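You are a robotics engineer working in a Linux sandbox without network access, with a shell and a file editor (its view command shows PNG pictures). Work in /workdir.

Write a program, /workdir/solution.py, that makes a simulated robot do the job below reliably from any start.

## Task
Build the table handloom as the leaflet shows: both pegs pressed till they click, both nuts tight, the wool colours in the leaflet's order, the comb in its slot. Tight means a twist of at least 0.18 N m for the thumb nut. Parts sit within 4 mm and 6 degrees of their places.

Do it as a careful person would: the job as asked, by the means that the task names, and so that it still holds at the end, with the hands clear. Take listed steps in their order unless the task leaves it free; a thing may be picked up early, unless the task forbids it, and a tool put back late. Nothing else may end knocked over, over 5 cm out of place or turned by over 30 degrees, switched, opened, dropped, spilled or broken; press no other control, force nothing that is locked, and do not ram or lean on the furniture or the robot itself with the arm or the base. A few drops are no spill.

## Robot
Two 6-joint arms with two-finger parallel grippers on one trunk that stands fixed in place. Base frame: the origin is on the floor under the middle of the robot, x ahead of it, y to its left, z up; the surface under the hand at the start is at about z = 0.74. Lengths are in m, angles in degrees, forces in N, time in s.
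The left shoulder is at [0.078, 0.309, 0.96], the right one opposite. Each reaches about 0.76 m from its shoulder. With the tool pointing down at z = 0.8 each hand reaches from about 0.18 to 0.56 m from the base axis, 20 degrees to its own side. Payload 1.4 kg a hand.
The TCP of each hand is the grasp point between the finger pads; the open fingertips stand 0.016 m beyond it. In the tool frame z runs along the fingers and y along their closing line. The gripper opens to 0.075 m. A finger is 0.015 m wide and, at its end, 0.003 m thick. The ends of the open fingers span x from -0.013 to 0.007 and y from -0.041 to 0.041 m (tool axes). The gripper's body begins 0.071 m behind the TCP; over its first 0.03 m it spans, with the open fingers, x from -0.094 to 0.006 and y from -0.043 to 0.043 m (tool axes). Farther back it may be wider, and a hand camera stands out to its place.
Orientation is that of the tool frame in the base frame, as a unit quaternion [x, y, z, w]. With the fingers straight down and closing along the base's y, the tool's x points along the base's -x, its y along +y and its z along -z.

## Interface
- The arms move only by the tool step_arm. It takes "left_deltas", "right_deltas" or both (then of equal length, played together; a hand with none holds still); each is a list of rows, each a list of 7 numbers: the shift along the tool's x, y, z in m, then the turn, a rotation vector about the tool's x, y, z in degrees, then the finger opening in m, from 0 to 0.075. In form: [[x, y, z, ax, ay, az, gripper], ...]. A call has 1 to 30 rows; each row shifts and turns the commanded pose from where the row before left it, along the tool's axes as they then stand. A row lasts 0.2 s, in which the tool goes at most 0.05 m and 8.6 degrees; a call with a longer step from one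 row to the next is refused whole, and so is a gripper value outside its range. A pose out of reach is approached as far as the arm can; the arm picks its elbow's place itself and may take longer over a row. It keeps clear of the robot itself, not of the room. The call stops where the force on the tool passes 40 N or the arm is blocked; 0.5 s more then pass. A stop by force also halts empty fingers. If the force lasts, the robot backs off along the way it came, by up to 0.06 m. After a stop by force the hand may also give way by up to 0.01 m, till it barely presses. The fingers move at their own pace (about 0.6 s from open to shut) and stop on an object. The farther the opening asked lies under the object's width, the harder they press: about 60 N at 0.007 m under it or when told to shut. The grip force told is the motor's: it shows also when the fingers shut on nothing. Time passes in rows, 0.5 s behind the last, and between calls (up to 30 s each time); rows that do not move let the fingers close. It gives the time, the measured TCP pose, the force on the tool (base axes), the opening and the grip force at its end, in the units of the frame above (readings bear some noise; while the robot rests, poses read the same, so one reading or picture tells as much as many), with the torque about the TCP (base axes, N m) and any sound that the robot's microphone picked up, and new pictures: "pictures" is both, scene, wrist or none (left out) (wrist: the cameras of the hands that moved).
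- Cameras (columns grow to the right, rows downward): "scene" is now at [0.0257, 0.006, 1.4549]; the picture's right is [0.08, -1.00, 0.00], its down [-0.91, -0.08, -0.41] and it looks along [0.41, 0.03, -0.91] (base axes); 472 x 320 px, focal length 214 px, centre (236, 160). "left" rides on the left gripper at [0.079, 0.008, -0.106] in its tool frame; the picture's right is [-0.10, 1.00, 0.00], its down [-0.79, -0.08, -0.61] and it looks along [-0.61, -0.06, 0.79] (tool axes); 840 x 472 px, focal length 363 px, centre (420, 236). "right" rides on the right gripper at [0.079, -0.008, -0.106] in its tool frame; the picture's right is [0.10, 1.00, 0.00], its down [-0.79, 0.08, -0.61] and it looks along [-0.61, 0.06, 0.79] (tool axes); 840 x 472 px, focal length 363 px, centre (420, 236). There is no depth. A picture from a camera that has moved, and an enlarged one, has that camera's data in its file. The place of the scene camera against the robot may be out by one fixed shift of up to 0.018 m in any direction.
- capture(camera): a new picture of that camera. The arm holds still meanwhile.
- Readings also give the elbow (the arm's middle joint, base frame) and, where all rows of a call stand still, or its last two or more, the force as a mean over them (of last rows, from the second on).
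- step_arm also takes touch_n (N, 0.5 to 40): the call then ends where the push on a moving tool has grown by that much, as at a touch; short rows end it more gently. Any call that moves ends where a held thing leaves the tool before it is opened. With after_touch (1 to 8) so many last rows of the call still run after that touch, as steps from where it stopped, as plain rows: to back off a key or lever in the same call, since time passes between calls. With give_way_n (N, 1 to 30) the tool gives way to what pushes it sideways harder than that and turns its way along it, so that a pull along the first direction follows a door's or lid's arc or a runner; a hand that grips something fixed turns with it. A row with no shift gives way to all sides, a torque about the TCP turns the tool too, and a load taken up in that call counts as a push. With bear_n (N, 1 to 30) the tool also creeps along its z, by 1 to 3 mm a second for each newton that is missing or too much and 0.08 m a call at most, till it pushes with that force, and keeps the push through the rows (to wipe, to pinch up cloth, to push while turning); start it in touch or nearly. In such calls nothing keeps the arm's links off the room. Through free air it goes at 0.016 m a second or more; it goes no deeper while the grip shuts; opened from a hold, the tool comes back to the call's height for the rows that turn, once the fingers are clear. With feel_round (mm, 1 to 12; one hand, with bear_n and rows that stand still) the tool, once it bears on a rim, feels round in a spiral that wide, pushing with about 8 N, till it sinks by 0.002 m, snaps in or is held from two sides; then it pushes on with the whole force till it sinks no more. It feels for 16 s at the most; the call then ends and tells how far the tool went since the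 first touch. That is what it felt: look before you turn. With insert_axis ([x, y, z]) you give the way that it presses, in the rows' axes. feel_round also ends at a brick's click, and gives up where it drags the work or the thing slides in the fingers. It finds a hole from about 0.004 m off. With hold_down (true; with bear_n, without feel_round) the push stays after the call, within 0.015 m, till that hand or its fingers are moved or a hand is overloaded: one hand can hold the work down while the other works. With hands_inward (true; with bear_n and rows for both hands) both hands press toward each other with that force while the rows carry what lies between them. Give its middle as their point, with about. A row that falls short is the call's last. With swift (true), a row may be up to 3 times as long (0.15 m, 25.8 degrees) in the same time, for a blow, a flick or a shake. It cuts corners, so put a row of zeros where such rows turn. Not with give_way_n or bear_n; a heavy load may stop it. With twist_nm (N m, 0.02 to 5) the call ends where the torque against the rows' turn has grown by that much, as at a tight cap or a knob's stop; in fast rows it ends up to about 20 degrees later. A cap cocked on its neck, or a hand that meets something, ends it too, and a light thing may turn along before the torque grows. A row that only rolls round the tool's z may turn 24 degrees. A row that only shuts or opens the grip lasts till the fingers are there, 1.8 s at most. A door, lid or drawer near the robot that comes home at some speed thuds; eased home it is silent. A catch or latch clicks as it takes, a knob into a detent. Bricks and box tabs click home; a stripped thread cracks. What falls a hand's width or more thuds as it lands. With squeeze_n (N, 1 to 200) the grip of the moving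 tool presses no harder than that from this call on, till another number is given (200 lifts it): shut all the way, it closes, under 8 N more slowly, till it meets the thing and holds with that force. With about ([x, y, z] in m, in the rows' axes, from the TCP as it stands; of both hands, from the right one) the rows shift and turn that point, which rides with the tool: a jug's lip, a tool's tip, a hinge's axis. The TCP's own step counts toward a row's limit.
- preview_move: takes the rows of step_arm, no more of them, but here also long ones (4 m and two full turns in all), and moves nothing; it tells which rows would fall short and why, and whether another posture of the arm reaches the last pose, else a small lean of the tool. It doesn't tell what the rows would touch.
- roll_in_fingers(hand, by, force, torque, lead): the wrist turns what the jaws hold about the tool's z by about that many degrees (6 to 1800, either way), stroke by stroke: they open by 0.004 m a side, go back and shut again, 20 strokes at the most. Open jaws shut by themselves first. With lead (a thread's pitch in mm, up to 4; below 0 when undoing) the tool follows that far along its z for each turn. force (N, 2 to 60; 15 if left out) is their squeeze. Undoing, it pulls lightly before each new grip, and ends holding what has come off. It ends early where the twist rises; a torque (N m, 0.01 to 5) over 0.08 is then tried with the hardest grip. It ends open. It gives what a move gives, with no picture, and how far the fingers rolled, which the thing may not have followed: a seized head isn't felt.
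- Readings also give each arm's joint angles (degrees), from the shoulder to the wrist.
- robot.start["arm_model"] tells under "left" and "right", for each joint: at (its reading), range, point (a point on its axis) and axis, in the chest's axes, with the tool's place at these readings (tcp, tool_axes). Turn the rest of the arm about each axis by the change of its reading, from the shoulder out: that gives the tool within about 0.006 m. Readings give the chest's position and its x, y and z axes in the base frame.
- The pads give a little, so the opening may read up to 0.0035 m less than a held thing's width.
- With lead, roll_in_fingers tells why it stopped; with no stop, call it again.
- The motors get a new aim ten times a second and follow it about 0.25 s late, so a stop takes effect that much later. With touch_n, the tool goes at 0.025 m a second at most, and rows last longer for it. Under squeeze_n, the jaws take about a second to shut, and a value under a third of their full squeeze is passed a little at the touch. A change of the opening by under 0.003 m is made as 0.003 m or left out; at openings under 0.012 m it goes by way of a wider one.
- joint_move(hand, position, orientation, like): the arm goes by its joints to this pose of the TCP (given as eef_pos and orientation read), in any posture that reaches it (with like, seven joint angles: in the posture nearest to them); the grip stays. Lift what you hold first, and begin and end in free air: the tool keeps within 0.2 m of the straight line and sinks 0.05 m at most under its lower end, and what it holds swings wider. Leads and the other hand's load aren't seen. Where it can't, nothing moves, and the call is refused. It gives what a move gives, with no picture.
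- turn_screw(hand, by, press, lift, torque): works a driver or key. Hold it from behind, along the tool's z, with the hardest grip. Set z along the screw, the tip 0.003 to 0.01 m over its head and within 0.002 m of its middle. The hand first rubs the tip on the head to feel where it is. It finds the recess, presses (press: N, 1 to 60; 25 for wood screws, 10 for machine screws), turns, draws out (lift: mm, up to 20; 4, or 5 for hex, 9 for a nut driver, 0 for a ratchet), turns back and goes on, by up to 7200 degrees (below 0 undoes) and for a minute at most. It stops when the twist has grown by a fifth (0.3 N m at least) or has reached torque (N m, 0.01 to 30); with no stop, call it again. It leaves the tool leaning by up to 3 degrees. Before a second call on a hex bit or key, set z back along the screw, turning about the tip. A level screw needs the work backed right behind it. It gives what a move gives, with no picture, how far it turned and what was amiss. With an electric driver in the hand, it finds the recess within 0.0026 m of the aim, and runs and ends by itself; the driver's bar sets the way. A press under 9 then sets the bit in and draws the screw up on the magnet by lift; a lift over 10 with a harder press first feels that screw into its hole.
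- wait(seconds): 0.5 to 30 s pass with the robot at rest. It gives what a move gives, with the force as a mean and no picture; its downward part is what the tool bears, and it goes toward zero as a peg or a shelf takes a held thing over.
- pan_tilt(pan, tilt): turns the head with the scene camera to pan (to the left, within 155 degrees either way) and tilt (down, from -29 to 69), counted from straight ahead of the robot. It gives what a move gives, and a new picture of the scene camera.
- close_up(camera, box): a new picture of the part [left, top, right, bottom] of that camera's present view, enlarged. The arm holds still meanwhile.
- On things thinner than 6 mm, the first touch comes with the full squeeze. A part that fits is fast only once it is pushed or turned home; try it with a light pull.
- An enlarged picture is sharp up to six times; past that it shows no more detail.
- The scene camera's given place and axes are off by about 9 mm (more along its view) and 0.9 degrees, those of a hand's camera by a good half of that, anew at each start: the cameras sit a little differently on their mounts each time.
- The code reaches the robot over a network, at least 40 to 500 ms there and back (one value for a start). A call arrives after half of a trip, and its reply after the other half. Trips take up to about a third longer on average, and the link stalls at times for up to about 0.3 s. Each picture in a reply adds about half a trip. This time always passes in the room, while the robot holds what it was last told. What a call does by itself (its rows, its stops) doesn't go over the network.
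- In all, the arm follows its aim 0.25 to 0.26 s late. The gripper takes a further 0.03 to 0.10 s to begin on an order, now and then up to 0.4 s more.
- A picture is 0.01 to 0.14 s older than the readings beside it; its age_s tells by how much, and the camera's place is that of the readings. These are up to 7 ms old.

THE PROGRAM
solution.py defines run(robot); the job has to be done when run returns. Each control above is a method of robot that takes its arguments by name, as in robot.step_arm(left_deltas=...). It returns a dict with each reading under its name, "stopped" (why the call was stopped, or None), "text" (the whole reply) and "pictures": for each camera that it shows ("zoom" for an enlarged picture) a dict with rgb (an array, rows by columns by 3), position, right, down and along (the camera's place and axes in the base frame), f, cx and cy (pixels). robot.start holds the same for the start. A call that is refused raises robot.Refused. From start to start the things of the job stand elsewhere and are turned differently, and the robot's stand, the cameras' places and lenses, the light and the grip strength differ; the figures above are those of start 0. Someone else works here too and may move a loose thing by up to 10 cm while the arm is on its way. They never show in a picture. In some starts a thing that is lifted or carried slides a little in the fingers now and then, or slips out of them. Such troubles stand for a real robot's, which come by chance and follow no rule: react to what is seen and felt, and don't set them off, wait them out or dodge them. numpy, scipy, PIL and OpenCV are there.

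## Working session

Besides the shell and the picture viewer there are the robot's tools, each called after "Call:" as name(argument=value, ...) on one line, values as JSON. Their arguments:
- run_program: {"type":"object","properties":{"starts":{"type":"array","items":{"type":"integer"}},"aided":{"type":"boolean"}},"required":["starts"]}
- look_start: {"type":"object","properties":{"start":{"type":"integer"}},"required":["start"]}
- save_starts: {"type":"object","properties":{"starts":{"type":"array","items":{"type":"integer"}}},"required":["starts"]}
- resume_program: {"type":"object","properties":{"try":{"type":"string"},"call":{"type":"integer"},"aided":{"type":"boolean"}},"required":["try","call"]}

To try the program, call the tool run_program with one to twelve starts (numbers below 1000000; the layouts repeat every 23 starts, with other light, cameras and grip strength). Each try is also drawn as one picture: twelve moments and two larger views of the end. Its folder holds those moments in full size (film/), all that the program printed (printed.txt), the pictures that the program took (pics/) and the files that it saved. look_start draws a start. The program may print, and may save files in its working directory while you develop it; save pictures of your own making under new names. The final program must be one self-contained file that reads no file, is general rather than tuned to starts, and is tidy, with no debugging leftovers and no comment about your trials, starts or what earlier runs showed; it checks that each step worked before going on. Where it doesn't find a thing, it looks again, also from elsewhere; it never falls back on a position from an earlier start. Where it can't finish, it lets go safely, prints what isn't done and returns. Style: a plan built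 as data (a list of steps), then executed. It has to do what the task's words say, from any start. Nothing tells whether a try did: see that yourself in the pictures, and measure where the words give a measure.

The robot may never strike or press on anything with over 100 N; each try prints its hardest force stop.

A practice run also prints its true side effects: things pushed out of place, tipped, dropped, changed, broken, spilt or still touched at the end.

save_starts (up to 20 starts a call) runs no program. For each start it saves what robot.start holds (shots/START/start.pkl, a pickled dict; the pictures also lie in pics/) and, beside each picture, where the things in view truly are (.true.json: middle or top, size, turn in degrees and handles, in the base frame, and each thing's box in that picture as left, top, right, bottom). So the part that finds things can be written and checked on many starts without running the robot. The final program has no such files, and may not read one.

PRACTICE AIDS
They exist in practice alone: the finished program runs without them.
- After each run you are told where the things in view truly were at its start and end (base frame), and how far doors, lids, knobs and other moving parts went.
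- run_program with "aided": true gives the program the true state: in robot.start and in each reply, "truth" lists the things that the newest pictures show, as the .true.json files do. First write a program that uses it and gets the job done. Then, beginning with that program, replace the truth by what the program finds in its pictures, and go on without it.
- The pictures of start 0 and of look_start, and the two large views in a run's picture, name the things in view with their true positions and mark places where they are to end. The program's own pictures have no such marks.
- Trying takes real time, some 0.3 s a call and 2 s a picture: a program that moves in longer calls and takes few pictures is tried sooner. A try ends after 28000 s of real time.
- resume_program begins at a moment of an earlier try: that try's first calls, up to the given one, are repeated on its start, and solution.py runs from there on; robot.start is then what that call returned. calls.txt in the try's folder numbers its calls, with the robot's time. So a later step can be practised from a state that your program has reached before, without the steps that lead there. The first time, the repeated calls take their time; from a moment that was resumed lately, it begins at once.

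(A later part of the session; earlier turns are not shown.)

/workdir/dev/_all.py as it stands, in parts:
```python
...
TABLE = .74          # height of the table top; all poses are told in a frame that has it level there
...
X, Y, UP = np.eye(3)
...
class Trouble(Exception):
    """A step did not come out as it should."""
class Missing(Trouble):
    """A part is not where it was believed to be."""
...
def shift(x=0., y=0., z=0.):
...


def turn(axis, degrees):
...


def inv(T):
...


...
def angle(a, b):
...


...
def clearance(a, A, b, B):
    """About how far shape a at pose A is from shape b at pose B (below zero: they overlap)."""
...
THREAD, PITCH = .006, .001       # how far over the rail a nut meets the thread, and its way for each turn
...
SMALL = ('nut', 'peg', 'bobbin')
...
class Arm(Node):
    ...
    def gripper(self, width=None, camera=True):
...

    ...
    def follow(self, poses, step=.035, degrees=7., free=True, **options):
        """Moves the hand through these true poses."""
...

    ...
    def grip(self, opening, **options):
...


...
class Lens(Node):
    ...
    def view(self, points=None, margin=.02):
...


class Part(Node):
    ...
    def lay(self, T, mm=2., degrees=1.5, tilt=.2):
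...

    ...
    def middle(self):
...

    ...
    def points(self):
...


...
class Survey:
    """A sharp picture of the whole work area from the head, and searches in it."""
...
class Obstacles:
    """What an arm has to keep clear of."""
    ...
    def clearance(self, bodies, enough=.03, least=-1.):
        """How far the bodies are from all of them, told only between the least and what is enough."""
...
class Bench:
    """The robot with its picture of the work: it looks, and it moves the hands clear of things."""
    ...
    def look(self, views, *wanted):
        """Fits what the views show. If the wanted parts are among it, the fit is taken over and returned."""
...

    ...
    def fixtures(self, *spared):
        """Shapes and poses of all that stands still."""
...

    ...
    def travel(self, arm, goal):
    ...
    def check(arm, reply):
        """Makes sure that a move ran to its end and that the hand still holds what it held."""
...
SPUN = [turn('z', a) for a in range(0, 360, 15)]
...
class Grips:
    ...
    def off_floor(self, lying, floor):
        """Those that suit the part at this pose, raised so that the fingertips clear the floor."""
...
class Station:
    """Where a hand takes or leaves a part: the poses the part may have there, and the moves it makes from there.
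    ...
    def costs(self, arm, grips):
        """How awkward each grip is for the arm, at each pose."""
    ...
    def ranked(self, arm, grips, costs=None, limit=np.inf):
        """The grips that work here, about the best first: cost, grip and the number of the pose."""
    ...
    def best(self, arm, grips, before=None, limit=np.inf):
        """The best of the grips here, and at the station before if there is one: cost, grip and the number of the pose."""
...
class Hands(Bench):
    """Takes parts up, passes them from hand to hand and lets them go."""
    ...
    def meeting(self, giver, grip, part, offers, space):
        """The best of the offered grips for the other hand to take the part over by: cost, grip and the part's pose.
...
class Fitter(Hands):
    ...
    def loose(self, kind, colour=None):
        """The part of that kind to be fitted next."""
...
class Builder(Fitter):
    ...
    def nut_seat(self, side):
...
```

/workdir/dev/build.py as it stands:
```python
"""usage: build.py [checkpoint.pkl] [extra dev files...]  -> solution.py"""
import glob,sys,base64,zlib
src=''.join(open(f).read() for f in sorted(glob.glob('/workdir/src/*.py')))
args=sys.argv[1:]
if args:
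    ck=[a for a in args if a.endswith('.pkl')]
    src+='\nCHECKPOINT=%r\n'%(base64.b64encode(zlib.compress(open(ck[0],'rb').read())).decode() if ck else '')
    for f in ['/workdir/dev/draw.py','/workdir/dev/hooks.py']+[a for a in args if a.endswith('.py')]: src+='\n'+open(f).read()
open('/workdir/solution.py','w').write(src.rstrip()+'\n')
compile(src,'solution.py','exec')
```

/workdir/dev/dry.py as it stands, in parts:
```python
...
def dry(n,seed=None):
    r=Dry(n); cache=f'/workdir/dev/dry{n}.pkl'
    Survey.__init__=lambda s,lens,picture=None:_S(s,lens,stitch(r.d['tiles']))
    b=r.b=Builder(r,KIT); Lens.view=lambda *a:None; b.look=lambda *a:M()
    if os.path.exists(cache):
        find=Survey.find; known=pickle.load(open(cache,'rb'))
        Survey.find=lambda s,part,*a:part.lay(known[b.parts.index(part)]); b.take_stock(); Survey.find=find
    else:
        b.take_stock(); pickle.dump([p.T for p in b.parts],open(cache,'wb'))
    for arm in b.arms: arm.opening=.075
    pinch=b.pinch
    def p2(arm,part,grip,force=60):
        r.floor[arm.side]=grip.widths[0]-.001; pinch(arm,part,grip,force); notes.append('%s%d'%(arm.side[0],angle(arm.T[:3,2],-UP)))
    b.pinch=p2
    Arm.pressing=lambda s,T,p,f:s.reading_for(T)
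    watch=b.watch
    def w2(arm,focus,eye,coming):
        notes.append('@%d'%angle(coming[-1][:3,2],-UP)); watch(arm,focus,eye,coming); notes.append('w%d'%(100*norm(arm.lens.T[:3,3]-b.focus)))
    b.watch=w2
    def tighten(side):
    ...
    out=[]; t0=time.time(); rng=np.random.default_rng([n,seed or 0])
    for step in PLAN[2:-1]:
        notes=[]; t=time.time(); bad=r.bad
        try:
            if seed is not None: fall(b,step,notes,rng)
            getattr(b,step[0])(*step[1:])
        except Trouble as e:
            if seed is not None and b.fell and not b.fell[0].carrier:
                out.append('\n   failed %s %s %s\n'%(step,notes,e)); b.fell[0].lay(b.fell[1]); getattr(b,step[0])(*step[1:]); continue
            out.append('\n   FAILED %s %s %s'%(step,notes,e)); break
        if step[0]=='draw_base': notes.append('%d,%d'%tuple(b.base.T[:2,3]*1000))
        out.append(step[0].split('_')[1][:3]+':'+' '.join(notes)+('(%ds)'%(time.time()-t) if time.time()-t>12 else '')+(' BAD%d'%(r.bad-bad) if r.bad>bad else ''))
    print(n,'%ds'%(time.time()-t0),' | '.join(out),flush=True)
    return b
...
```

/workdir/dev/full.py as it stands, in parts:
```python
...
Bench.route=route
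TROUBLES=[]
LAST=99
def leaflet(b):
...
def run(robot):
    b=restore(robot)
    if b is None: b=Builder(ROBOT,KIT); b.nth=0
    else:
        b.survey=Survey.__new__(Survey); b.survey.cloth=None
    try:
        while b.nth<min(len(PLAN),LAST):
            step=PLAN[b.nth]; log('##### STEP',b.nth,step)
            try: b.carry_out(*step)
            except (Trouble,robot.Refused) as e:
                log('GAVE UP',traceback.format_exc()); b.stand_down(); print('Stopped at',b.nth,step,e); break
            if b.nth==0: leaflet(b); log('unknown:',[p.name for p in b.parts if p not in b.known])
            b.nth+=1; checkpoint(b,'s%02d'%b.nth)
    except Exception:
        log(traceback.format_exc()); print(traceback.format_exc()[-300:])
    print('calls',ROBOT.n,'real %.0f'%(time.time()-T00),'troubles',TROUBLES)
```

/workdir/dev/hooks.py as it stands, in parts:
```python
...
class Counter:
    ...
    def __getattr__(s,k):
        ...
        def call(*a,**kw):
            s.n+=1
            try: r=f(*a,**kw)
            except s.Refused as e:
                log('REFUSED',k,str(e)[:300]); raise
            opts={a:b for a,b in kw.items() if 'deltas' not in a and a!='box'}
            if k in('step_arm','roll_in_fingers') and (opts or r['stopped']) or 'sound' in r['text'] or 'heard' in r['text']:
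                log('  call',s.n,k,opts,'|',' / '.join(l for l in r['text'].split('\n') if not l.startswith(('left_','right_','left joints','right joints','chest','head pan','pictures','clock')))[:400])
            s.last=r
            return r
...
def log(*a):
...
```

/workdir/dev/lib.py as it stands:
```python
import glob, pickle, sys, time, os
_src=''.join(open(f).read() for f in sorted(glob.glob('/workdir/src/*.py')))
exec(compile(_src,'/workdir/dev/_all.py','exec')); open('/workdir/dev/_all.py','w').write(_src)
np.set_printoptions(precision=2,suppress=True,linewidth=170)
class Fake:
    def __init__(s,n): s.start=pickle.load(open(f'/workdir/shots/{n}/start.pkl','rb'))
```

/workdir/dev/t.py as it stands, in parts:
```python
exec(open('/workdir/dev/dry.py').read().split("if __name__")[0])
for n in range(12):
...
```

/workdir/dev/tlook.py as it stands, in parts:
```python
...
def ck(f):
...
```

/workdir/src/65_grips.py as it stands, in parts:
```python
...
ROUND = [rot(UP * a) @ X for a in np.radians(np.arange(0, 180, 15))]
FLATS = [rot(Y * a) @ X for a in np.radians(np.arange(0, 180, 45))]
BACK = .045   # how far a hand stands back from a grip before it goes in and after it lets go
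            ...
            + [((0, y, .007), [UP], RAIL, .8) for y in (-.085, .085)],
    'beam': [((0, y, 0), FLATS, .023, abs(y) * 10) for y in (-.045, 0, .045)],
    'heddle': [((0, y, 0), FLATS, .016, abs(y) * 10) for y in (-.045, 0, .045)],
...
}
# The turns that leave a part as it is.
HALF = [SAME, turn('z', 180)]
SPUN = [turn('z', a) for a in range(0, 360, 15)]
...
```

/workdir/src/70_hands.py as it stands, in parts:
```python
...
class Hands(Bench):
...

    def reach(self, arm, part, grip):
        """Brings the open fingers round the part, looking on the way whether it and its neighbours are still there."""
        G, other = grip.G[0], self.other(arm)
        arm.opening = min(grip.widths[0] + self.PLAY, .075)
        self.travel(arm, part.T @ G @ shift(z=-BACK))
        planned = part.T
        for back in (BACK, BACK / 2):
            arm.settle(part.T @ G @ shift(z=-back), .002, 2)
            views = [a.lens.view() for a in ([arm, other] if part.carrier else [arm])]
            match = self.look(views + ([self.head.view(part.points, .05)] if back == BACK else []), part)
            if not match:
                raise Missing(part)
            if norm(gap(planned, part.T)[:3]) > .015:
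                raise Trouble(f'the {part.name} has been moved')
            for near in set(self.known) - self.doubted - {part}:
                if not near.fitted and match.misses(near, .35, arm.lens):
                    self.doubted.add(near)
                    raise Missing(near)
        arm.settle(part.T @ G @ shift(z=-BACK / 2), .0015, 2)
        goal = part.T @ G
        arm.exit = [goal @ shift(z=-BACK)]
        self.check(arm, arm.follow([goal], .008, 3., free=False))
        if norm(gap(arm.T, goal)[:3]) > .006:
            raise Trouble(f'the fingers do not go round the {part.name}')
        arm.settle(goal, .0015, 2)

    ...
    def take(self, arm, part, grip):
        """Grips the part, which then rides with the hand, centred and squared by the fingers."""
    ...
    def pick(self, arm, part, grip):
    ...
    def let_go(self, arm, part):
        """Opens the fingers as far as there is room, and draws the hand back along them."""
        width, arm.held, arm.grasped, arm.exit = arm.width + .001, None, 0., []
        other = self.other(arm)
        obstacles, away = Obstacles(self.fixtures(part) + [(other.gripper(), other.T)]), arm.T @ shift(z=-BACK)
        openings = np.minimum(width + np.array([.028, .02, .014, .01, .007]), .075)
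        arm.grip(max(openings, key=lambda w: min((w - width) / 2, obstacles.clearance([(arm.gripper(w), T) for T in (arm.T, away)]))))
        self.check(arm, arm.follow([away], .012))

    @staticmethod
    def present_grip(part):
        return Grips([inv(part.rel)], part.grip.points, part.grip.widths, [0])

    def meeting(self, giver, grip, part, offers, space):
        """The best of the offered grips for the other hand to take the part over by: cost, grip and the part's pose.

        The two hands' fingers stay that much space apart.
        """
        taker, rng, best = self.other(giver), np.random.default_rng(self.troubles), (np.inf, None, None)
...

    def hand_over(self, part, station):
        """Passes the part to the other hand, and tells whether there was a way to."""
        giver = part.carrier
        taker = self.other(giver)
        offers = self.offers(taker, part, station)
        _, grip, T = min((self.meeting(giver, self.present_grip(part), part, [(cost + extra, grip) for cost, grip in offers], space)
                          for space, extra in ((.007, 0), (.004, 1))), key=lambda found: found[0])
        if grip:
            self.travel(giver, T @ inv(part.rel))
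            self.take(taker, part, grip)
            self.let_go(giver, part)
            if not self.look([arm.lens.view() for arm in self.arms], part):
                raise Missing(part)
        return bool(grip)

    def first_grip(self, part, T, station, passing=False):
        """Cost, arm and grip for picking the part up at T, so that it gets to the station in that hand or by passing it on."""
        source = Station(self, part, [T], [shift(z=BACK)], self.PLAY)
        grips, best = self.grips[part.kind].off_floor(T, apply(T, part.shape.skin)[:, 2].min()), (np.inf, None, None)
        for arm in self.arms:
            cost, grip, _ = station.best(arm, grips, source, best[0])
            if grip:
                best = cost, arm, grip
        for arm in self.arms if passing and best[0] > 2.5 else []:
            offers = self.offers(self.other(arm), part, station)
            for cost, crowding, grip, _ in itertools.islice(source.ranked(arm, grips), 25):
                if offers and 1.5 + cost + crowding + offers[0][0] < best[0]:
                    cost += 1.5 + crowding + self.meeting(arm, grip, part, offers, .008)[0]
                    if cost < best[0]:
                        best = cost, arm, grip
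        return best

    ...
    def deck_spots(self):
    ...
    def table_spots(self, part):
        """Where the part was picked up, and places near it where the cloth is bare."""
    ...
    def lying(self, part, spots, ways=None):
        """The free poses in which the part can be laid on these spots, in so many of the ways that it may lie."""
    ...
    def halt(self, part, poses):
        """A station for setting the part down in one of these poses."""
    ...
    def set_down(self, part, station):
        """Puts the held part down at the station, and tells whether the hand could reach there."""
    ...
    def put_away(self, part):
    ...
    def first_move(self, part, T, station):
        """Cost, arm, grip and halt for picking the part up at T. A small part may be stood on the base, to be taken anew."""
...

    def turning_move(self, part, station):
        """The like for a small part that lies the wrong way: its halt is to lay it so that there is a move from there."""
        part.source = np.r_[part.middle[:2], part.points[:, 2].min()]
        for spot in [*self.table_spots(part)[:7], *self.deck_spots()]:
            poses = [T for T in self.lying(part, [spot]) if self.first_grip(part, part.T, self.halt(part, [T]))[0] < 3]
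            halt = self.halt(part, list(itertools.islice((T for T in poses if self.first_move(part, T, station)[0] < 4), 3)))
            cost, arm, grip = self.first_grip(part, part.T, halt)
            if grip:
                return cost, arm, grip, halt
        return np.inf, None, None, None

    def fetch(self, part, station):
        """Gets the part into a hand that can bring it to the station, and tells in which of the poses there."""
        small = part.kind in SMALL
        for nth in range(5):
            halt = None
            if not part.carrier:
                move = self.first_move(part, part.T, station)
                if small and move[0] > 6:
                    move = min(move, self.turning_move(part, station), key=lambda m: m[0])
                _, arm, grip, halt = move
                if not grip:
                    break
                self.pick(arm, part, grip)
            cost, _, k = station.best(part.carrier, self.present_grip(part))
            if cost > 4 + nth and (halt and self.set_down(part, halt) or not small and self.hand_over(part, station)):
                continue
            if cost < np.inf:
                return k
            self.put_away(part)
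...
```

```bash
cd /workdir && cat > dev/ed.py <<'E'
def sub(f,a,b,n=1):
    s=open('/workdir/src/'+f).read(); assert s.count(a)>=1,(f,a); open('/workdir/src/'+f,'w').write(s.replace(a,b) if n==0 else s.replace(a,b,n))
def between(f,a,b,new):
    s=open('/workdir/src/'+f).read(); i=s.index(a); j=s.index(b,i) if b else len(s); open('/workdir/src/'+f,'w').write(s[:i]+new+s[j:])
E
python - <<'E'
exec(open('/workdir/dev/ed.py').read())
between('65_grips.py',"    'beam': [((0, y, 0)","}\n# The turns","""    'beam': [((0, y, 0), FLATS, .023, abs(y) * 10) for y in (-.085, -.045, 0, .045, .085)],
    'heddle': [((0, y, 0), FLATS, .016, abs(y) * 10) for y in (-.085, -.045, 0, .045, .085)],
    'comb': [((0, 0, z), [X, Y], .018, abs(z - .06) * 10) for z in (.046, .06, .074)] + [((0, 0, .03), [Y], .0435, 0)],
    'nut': [((0, 0, .014), ROUND, .0292, 0), ((0, 0, .007), ROUND, .0292, 1), ((0, 0, .009), [UP], .018, 1)],
    'peg': [((0, 0, .016), ROUND, .022, 0), ((0, 0, .042), ROUND, .022, .6), ((0, 0, .0245), [UP], .049, 1)],
    'bobbin': [((0, 0, z), ROUND, .022, 0) for z in (.004, .032)] + [((0, 0, .018), [UP], .036, 1)],
""")
sub('70_hands.py','''    def reach(self, arm, part, grip):''','''    def opening(self, arm, part, width, T, play):
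        """The opening with which the fingers, going to or from T, keep clearest both of the part and of all else."""
        other = self.other(arm)
        obstacles = Obstacles(self.fixtures(part) + [(other.gripper(), other.T)])
        room = lambda w: obstacles.clearance([(arm.gripper(w), T @ shift(z=-back)) for back in (0, BACK)])
        return float(max(np.minimum(width + np.linspace(play, .007, 5), .075), key=lambda w: min((w - width) / 2, room(w) + .002)))

    def reach(self, arm, part, grip):''')
sub('70_hands.py',"arm.opening = min(grip.widths[0] + self.PLAY, .075)\n        self.travel","arm.opening = self.opening(arm, part, grip.widths[0], part.T @ G, self.PLAY)\n        self.travel")
between('70_hands.py',"        width, arm.held, arm.grasped, arm.exit = ","    @staticmethod\n    def present_grip","""        arm.held, arm.grasped, arm.exit, T = None, 0., [], arm.T
        arm.grip(self.opening(arm, part, arm.width + .001, T, .028))
        self.check(arm, arm.follow([T @ shift(z=-BACK)], .012))

""")
sub('70_hands.py',"def first_grip(self, part, T, station, passing=False):","def first_grip(self, part, T, station, passing=False, play=PLAY):")
sub('70_hands.py',"[shift(z=BACK)], self.PLAY)\n        grips, best","[shift(z=BACK)], play)\n        grips, best")
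between('70_hands.py',"    def turning_move(","    def fetch(",'''    def turning_move(self, part, station):
        """The like for a part that lies the wrong way or in a tight place: its halt is to lay it where there is a move from."""
        part.source = np.r_[part.middle[:2], part.points[:, 2].min()]
        first = lambda poses: self.first_grip(part, part.T, self.halt(part, poses), play=.009)
        for spot in [*self.table_spots(part)[::2], *self.deck_spots()]:
            useful = (T for T in self.lying(part, [spot]) if first([T])[0] < 4 and self.first_move(part, T, station)[0] < 5)
            poses = list(itertools.islice(useful, 3))
            if poses:
                return *first(poses), self.halt(part, poses)
        return np.inf, None, None, None

''')
sub('70_hands.py',"if small and move[0] > 6:","if move[0] > 7:")
s=open('/workdir/dev/dry.py').read()
s=s.replace("b.fell[0].lay(b.fell[1]); getattr","b.fell[0].lay(b.fell[1]); [p.lay(p.T0) for p in b.parts if p.kind==b.fell[0].kind and not p.fitted]; getattr").replace("    for arm in b.arms: arm.opening=.075\n","    for arm in b.arms: arm.opening=.075\n    for p in b.parts: p.T0=p.T\n")
open('/workdir/dev/dry.py','w').write(s)
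E
(timeout 570 python dev/dry.py 0:1 2:1 4:1 > /tmp/d1.txt 2>&1 & timeout 570 python dev/dry.py 1:1 3:1 5:1 > /tmp/d2.txt 2>&1; wait; cat /tmp/d1.txt /tmp/d2.txt | sed -E 's/ w[0-9]+//g; s/<[lr] [0-9]+s [0-9]+> ?//g' | tr '|' '\n' | grep -E 'failed|FAILED|s\)|Error|^[0-9]' | cut -c1-150)
```

```text
0 109s bas:l10 r19 375,17 
 peg:[1 0,-285] r19 l40 @49(12s) 
   failed ('set_nut', -1) ['[2 35,70D]'] no hand can bring the nut to its place
   failed ('set_nut', 1) ['[1 7,174]'] no hand can bring the nut to its place
 bob:[1 110,-79] r17 r17 @80(12s) 
   failed ('set_bobbin', 'yellow', 4) ['[1 18,-129D]'] no hand can bring the yellow bobbin to its place
2 60s bas:l19 r19 375,0 
   failed ('set_nut', 1) ['[1 -51,289]'] no hand can bring the nut to its place
4 52s bas:l19 r29 375,12 
 peg:[1 -61,-295] r19 r29 l0 @0(12s) 
   failed ('set_nut', 1) ['[1 -68,488]'] no hand can bring the nut to its place
1 84s bas:l0 r19 375,54 
 peg:[1 27,-62D] l14 l40 @50(16s) 
 peg:[1 -69,-216] r19 l29 r0 @0(13s) 
   failed ('set_nut', 1) ['[1 -42,265]'] no hand can bring the nut to its place
3 79s bas:l19 r30 399,0 
   failed ('set_nut', -1) ['[1 -62,369]'] no hand can bring the nut to its place
 com:[0 13,203] l10 r81 @0(13s)
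5 72s bas:l19 r19 402,0 
   failed ('press_peg', 1) ['[1 32,-54D]'] no hand can bring the peg to its place
```

```bash
cd /workdir && cat > dev/t.py <<'E'
exec(open('/workdir/dev/tlook.py').read().split("if __name__")[0]); exec(open('/workdir/dev/tlook.py').read().split("def ck(f):")[1].join(["def ck(f):",""]))
b=ck('runs/028_start2/ck_*_s11.pkl'); nut=b.loose('nut')
nut.lay(shift(.40,.3,TABLE+.006)@turn('x',180)@shift(z=-.018))
g=b.grips['nut'].off_floor(nut.T,TABLE+.006); T=nut.T@g.G
print(len(g),sorted(set(np.degrees(np.arccos(-T[:,2,2])).round())))
src=Station(b,nut,[nut.T],[shift(z=BACK)],.009); arm=b.arms[0]
ok=[(round(angle((nut.T@gr.G[0])[:3,2],-UP))) for c,cr,gr,k in src.ranked(arm,g)]
import collections; print(collections.Counter(ok))
for T in b.lying(nut,[(.40,.3,TABLE+.006)]):
    h=b.halt(nut,[T]); print(T[:3,2],b.first_grip(nut,nut.T,h,play=.009)[0], np.isfinite(h.costs(arm,g)).any(1).sum())
E
python dev/t.py
```

```text
2520 [np.float64(0.0), np.float64(10.0), np.float64(20.0), np.float64(130.0), np.float64(140.0), np.float64(nan), np.float64(nan), np.float64(nan), np.float64(nan), np.float64(150.0), np.float64(nan), np.float64(30.0), np.float64(nan), np.float64(40.0), np.float64(50.0), np.float64(110.0), np.float64(120.0), np.float64(160.0), np.float64(nan), np.float64(nan), np.float64(170.0), np.float64(nan), np.float64(nan), np.float64(nan), np.float64(nan), np.float64(60.0), np.float64(180.0), np.float64(nan), np.float64(nan), np.float64(nan), np.float64(nan), np.float64(nan), np.float64(nan), np.float64(nan), np.float64(nan), np.float64(70.0), np.float64(nan), np.float64(nan), np.float64(nan), np.float64(nan), np.float64(nan), np.float64(nan), np.float64(nan), np.float64(80.0), np.float64(nan), np.float64(nan), np.float64(90.0), np.float64(nan), np.float64(100.0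), np.float64(nan), np.float64(nan), np.float64(nan), np.float64(nan)]
Counter({10: 18, 0: 15, 20: 9, 30: 6, 40: 3})/workdir/dev/t.py:5: RuntimeWarning: invalid value encountered in arccos
  print(len(g),sorted(set(np.degrees(np.arccos(-T[:,2,2])).round())))
```

```bash
cd /workdir && python - <<'E'
exec(open('/workdir/dev/ed.py').read())
sub('70_hands.py',"""                move = self.first_move(part, part.T, station)
                if move[0] > 7:
""","""                move = self.first_move(part, part.T, station)
                if small and move[0] > 7:
                    move = *self.first_grip(part, part.T, station, True), None
                if move[0] > 9:
""")
sub('70_hands.py',"or not small and self.hand_over(part, station)):","or cost > 7 * small and self.hand_over(part, station)):")
E
(timeout 570 python dev/dry.py 0:1 2:1 4:1 6:1 > /tmp/d1.txt 2>&1 & timeout 570 python dev/dry.py 1:1 3:1 5:1 7:1 > /tmp/d2.txt 2>&1; wait; cat /tmp/d1.txt /tmp/d2.txt | sed -E 's/ w[0-9]+//g; s/<[lr] [0-9]+s [0-9]+> ?//g' | tr '|' '\n' | grep -E 'failed|FAILED|s\)|Error|^[0-9]|nut:\[|peg:' | cut -c1-150)
```

```text
0 107s bas:l10 r19 375,17 
 peg:[1 0,-285] r19 l40 @49 
 peg:[1 -10,-184] r29 @60 
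   failed ('set_nut', -1) ['[2 35,70D]'] no hand can bring the nut to its place
 nut:[1 7,174] l30 r57 @49 
 bob:[1 110,-79] r17 r17 @80(12s) 
   failed ('set_bobbin', 'yellow', 4) ['[1 18,-129D]'] no hand can bring the yellow bobbin to its place
2 69s bas:l19 r19 375,0 
 peg:[1 -55,-338] r29 l0 @0 
 peg:[1 -38,-162] r17 r30 r0 @0 
 nut:[1 -47,404] l40 @40 
 nut:[1 -51,289] l9 r56 @40 
4 62s bas:l19 r29 375,12 
 peg:[1 -61,-295] r19 r29 l0 @0(15s) 
 peg:[1 10,-418] r30 @60 
 nut:[2 7,247] l19 @70 
   failed ('set_nut', 1) ['[1 -68,488]'] no hand can bring the nut to its place
6 96s bas:l9 r39 375,83 
 peg:[1 2,-341] r14 r29 @60 
   failed ('press_peg', -1) ['[1 56,-152]'] no hand can bring the peg to its place
 nut:[1 48,488] l10 r70 @19 
   failed ('set_nut', 1) ['[1 48,-501]'] no hand can bring the nut to its place
   failed ('set_bobbin', 'black', 5) ['[1 64,-62D]'] no hand can bring the black bobbin to its place
1 76s bas:l0 r19 375,54 
 peg:[1 27,-62D] l14 l40 @50(15s) 
 peg:[1 -69,-216] r30 @60 
 nut:[2 67,215] l9 @80 
   failed ('set_nut', 1) ['[1 -42,265]'] no hand can bring the nut to its place
3 87s bas:l19 r30 399,0 
 peg:[1 -9,-32D] l15 l50 @39 
 peg:[1 -49,-214] r0 r29 r0 @0 
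   failed ('set_nut', -1) ['[1 -62,369]'] no hand can bring the nut to its place
 nut:[2 31,421] l19 @70 
 com:[0 13,203] l10 r81 @0(14s)
5 86s bas:l19 r19 402,0 
   failed ('press_peg', 1) ['[1 32,-54D]'] no hand can bring the peg to its place
 peg:[1 -13,-204] r17 l50 @39 
 nut:[2 37,277] l29 @59 
 nut:[2 -30,266] l9 @80 
7 97s bas:l29 r10 375,-23 
 peg:[1 47,-187] r17 r29 r0 @0 
 peg:[1 -3,-428] r29 r0 @0 
 rai:[1 69,85D] l0 r67 @19(12s) 
 nut:[1 50,199] l9 r70 @20 
   failed ('set_nut', 1) ['[2 22,149]'] no hand can bring the nut to its place
   failed ('set_bobbin', 'blue', 1) ['[1 74,-54D]'] no hand can bring the blue bobbin to its place
```

```bash
cd /workdir && cat > dev/t.py <<'E'
exec(open('/workdir/dev/tlook.py').read().split("if __name__")[0]); exec(open('/workdir/dev/tlook.py').read().split("def ck(f):")[1].join(["def ck(f):",""]))
import collections
b=ck('runs/028_start2/ck_*_s13.pkl'); nut=b.loose('nut'); b.edge=.26; b.troubles=0
for arm in b.arms: arm.shapes={}
nut.lay(shift(.48,.3,TABLE+.006)@turn('x',180)@shift(z=-.018))
g=b.grips['nut'].off_floor(nut.T,TABLE+.006)
st=Station(b,nut,[b.nut_seat(1)@shift(z=THREAD)@T for T in SPUN],[shift(z=.022)],.012,1.)
src=Station(b,nut,[nut.T],[shift(z=BACK)],.02); arm=b.arms[0]
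offers=b.offers(b.arms[1],nut,st)
print(len(offers),collections.Counter((round(angle(o.G[0,:3,2],-UP)),round(o.points[0,2]*1000),round(c,1)) for c,o in offers))
for c,cr,gr,k in list(itertools.islice(src.ranked(arm,g),25))[::3]:
    t=time.time()
    print(round(c+cr,2),round(angle(gr.G[0,:3,2],UP)),gr.G[0,:3,3]*1000,[round(b.meeting(arm,gr,nut,offers,s)[0],2) for s in (.008,.004)],round(time.time()-t,1))
E
python dev/t.py
```

```text
150 Counter({(40, 14, np.float64(0.6)): 96, (40, 14, np.float64(0.7)): 24, (40, 14, np.float64(0.9)): 24, (50, 14, np.float64(1.1)): 6})
0.39 0 [0. 0. 0.] [inf, np.float64(0.95)] 0.2
0.39 0 [0. 0. 0.] [inf, np.float64(0.95)] 0.2
0.39 0 [0. 0. 0.] [inf, np.float64(0.95)] 0.2
0.39 0 [0. 0. 0.] [inf, np.float64(0.95)] 0.2
0.39 0 [0. 0. 0.] [inf, np.float64(0.95)] 0.2
1.15 0 [ 0.  0. -1.] [inf, np.float64(0.95)] 0.1
1.15 0 [ 0.  0. -1.] [inf, np.float64(0.95)] 0.1
1.15 0 [ 0.  0. -1.] [inf, np.float64(0.95)] 0.2
1.15 0 [ 0.  0. -1.] [inf, np.float64(0.95)] 0.2
```

```bash
cd /workdir && python - <<'E'
exec(open('/workdir/dev/ed.py').read())
between('70_hands.py',"    def fetch(",None,'''    def best_move(self, part, station):
        """The first move for a lying part; the more roundabout ways are tried only where the plain ones are poor."""
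        moves, small = [self.first_move(part, part.T, station)], part.kind in SMALL
        if small and moves[0][0] > 4:
            moves.append((*self.first_grip(part, part.T, station, True), None))
        if all(move[0] > (5 if small else 9) for move in moves):
            moves.append(self.turning_move(part, station))
        return min(moves, key=lambda move: move[0])

    def fetch(self, part, station):
        """Gets the part into a hand that can bring it to the station, and tells in which of the poses there."""
        for _ in range(5):
            halt = None
            if not part.carrier:
                _, arm, grip, halt = self.best_move(part, station)
                if not grip:
                    break
                self.pick(arm, part, grip)
            cost, _, k = station.best(part.carrier, self.present_grip(part))
            if cost > 4 and (halt and self.set_down(part, halt) or self.hand_over(part, station, cost - 1.5)):
                continue
            if cost < np.inf:
                return k
            self.put_away(part)
        raise Trouble(f'no hand can bring the {part.name} to its place')
''')
between('70_hands.py',"    def hand_over(","    def first_grip(",'''    def hand_over(self, part, station, limit):
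        """Passes the part to the other hand, and tells whether there was a way to that costs less than the limit."""
        giver = part.carrier
        taker = self.other(giver)
        offers = self.offers(taker, part, station)
        cost, grip, T = min((self.meeting(giver, self.present_grip(part), part, [(cost + extra, grip) for cost, grip in offers], space)
                             for space, extra in ((.007, 0), (.003, 1))), key=lambda found: found[0])
        if cost < limit:
            self.travel(giver, T @ inv(part.rel))
            self.take(taker, part, grip)
            self.let_go(giver, part)
            if not self.look([arm.lens.view() for arm in self.arms], part):
                raise Missing(part)
        return cost < limit

''')
sub('70_hands.py',"self.meeting(arm, grip, part, offers, .008)[0]","self.meeting(arm, grip, part, offers, .004 if part.kind in SMALL else .008)[0]")
E
(timeout 570 python dev/dry.py 0:1 2:1 4:1 6:1 > /tmp/d1.txt 2>&1 & timeout 570 python dev/dry.py 1:1 3:1 5:1 7:1 > /tmp/d2.txt 2>&1; wait; cat /tmp/d1.txt /tmp/d2.txt | sed -E 's/ w[0-9]+//g; s/<[lr] [0-9]+s [0-9]+> ?//g' | tr '|' '\n' | grep -E 'failed|FAILED|s\)|Error|^[0-9]|nut:\[1|peg:' | cut -c1-150)
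```

```text
0 111s bas:l10 r19 375,17 
 peg:[1 0,-285] r0 l62 @0 
 peg:[1 -10,-184] r29 r49 @40(12s) 
   failed ('set_nut', -1) ['[2 35,70D]'] no hand can bring the nut to its place
 nut:[1 7,174] l0 r60 @50 
   failed ('set_bobbin', 'yellow', 4) ['[1 18,-129D]'] no hand can bring the yellow bobbin to its place
2 63s bas:l19 r19 375,0 
 peg:[1 -55,-338] r29 l0 @0 
 peg:[1 -38,-162] r10 l60 @0 
 nut:[1 -47,404] l40 @40 
 nut:[1 -51,289] l0 r60 @50 
4 58s bas:l19 r29 375,12 
 peg:[1 -61,-295] r0 l68 @0 
 peg:[1 10,-418] r0 l62 @0 
 nut:[1 -68,488] l0 r60 @49 
6 84s bas:l9 r39 375,83 
 peg:[1 2,-341] r0 l32 @0 
   failed ('press_peg', -1) ['[1 56,-152]'] no hand can bring the peg to its place
 nut:[1 48,488] l0 r95 @29 
 nut:[1 48,-501] r0 l80 @9 
   failed ('set_bobbin', 'black', 5) ['[1 64,-62D]'] no hand can bring the black bobbin to its place
1 78s bas:l0 r19 375,54 
 peg:[1 27,-62D] l14 l40 @50(16s) 
 peg:[1 -69,-216] r9 l32 @0 
 nut:[1 -42,265] l0 r60 @50 
3 82s bas:l19 r30 399,0 
 peg:[1 -9,-32D] l15 l50 @39 
 peg:[1 -49,-214] r0 r29 r0 @0 
 nut:[1 -62,369] l0 r94 @20 
5 77s bas:l19 r19 402,0 
   failed ('press_peg', 1) ['[1 32,-54D]'] no hand can bring the peg to its place
 peg:[1 -13,-204] r0 l60 @0 
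7 92s bas:l29 r10 375,-23 
 peg:[1 47,-187] r30 l62 @0 
 peg:[1 -3,-428] r29 r0 @0 
 nut:[1 50,199] l0 r94 @20 
   failed ('set_nut', 1) ['[2 22,149]'] no hand can bring the nut to its place
   failed ('set_bobbin', 'blue', 1) ['[1 74,-54D]'] no hand can bring the blue bobbin to its place
```

```bash
cd /workdir && python - <<'E'
s=open('dev/hooks.py').read()
s=s.replace("or 'sound' in r['text'] or","or 'out of reach' in r['text'] and k=='step_arm' or 'sound' in r['text'] or")
open('dev/hooks.py','w').write(s)
s=open('dev/full.py').read()
s=s.replace("TROUBLES=[]\n","""_examine=Bench.examine
def examine(self,part,poses):
    log('   examine',part.name,[(tuple(int(v) for v in T[:3,3]*1000),tuple(int(round(v)) for v in T[2,:3])) for T in poses])
    _examine(self,part,poses)
    log('   examined',part.name,None if part.rel is None else (part.middle*1000,part.T[2,:3]*10))
Bench.examine=examine
_set_down=Hands.set_down
def set_down(self,part,station):
    ok=_set_down(self,part,station); log('   set_down',part.name,ok,part.middle*1000); return ok
Hands.set_down=set_down
TROUBLES=[]
""")
s=s.replace("b.survey=Survey.__new__(Survey); b.survey.cloth=None","b.survey=Survey(b.head)")
s=s.replace("if b.nth==0: leaflet(b); log(","if b.nth==0: log('edge',b.edge); log(")
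open('dev/full.py','w').write(s)
E
rm -f runs/02[0-6]_start*/v???.pkl runs/02[0-6]_start*/ck_*look.pkl; python dev/build.py dev/full.py; df -h . | tail -1
```

```text
/dev/vda        252G  6.2G   76G   8% /
```

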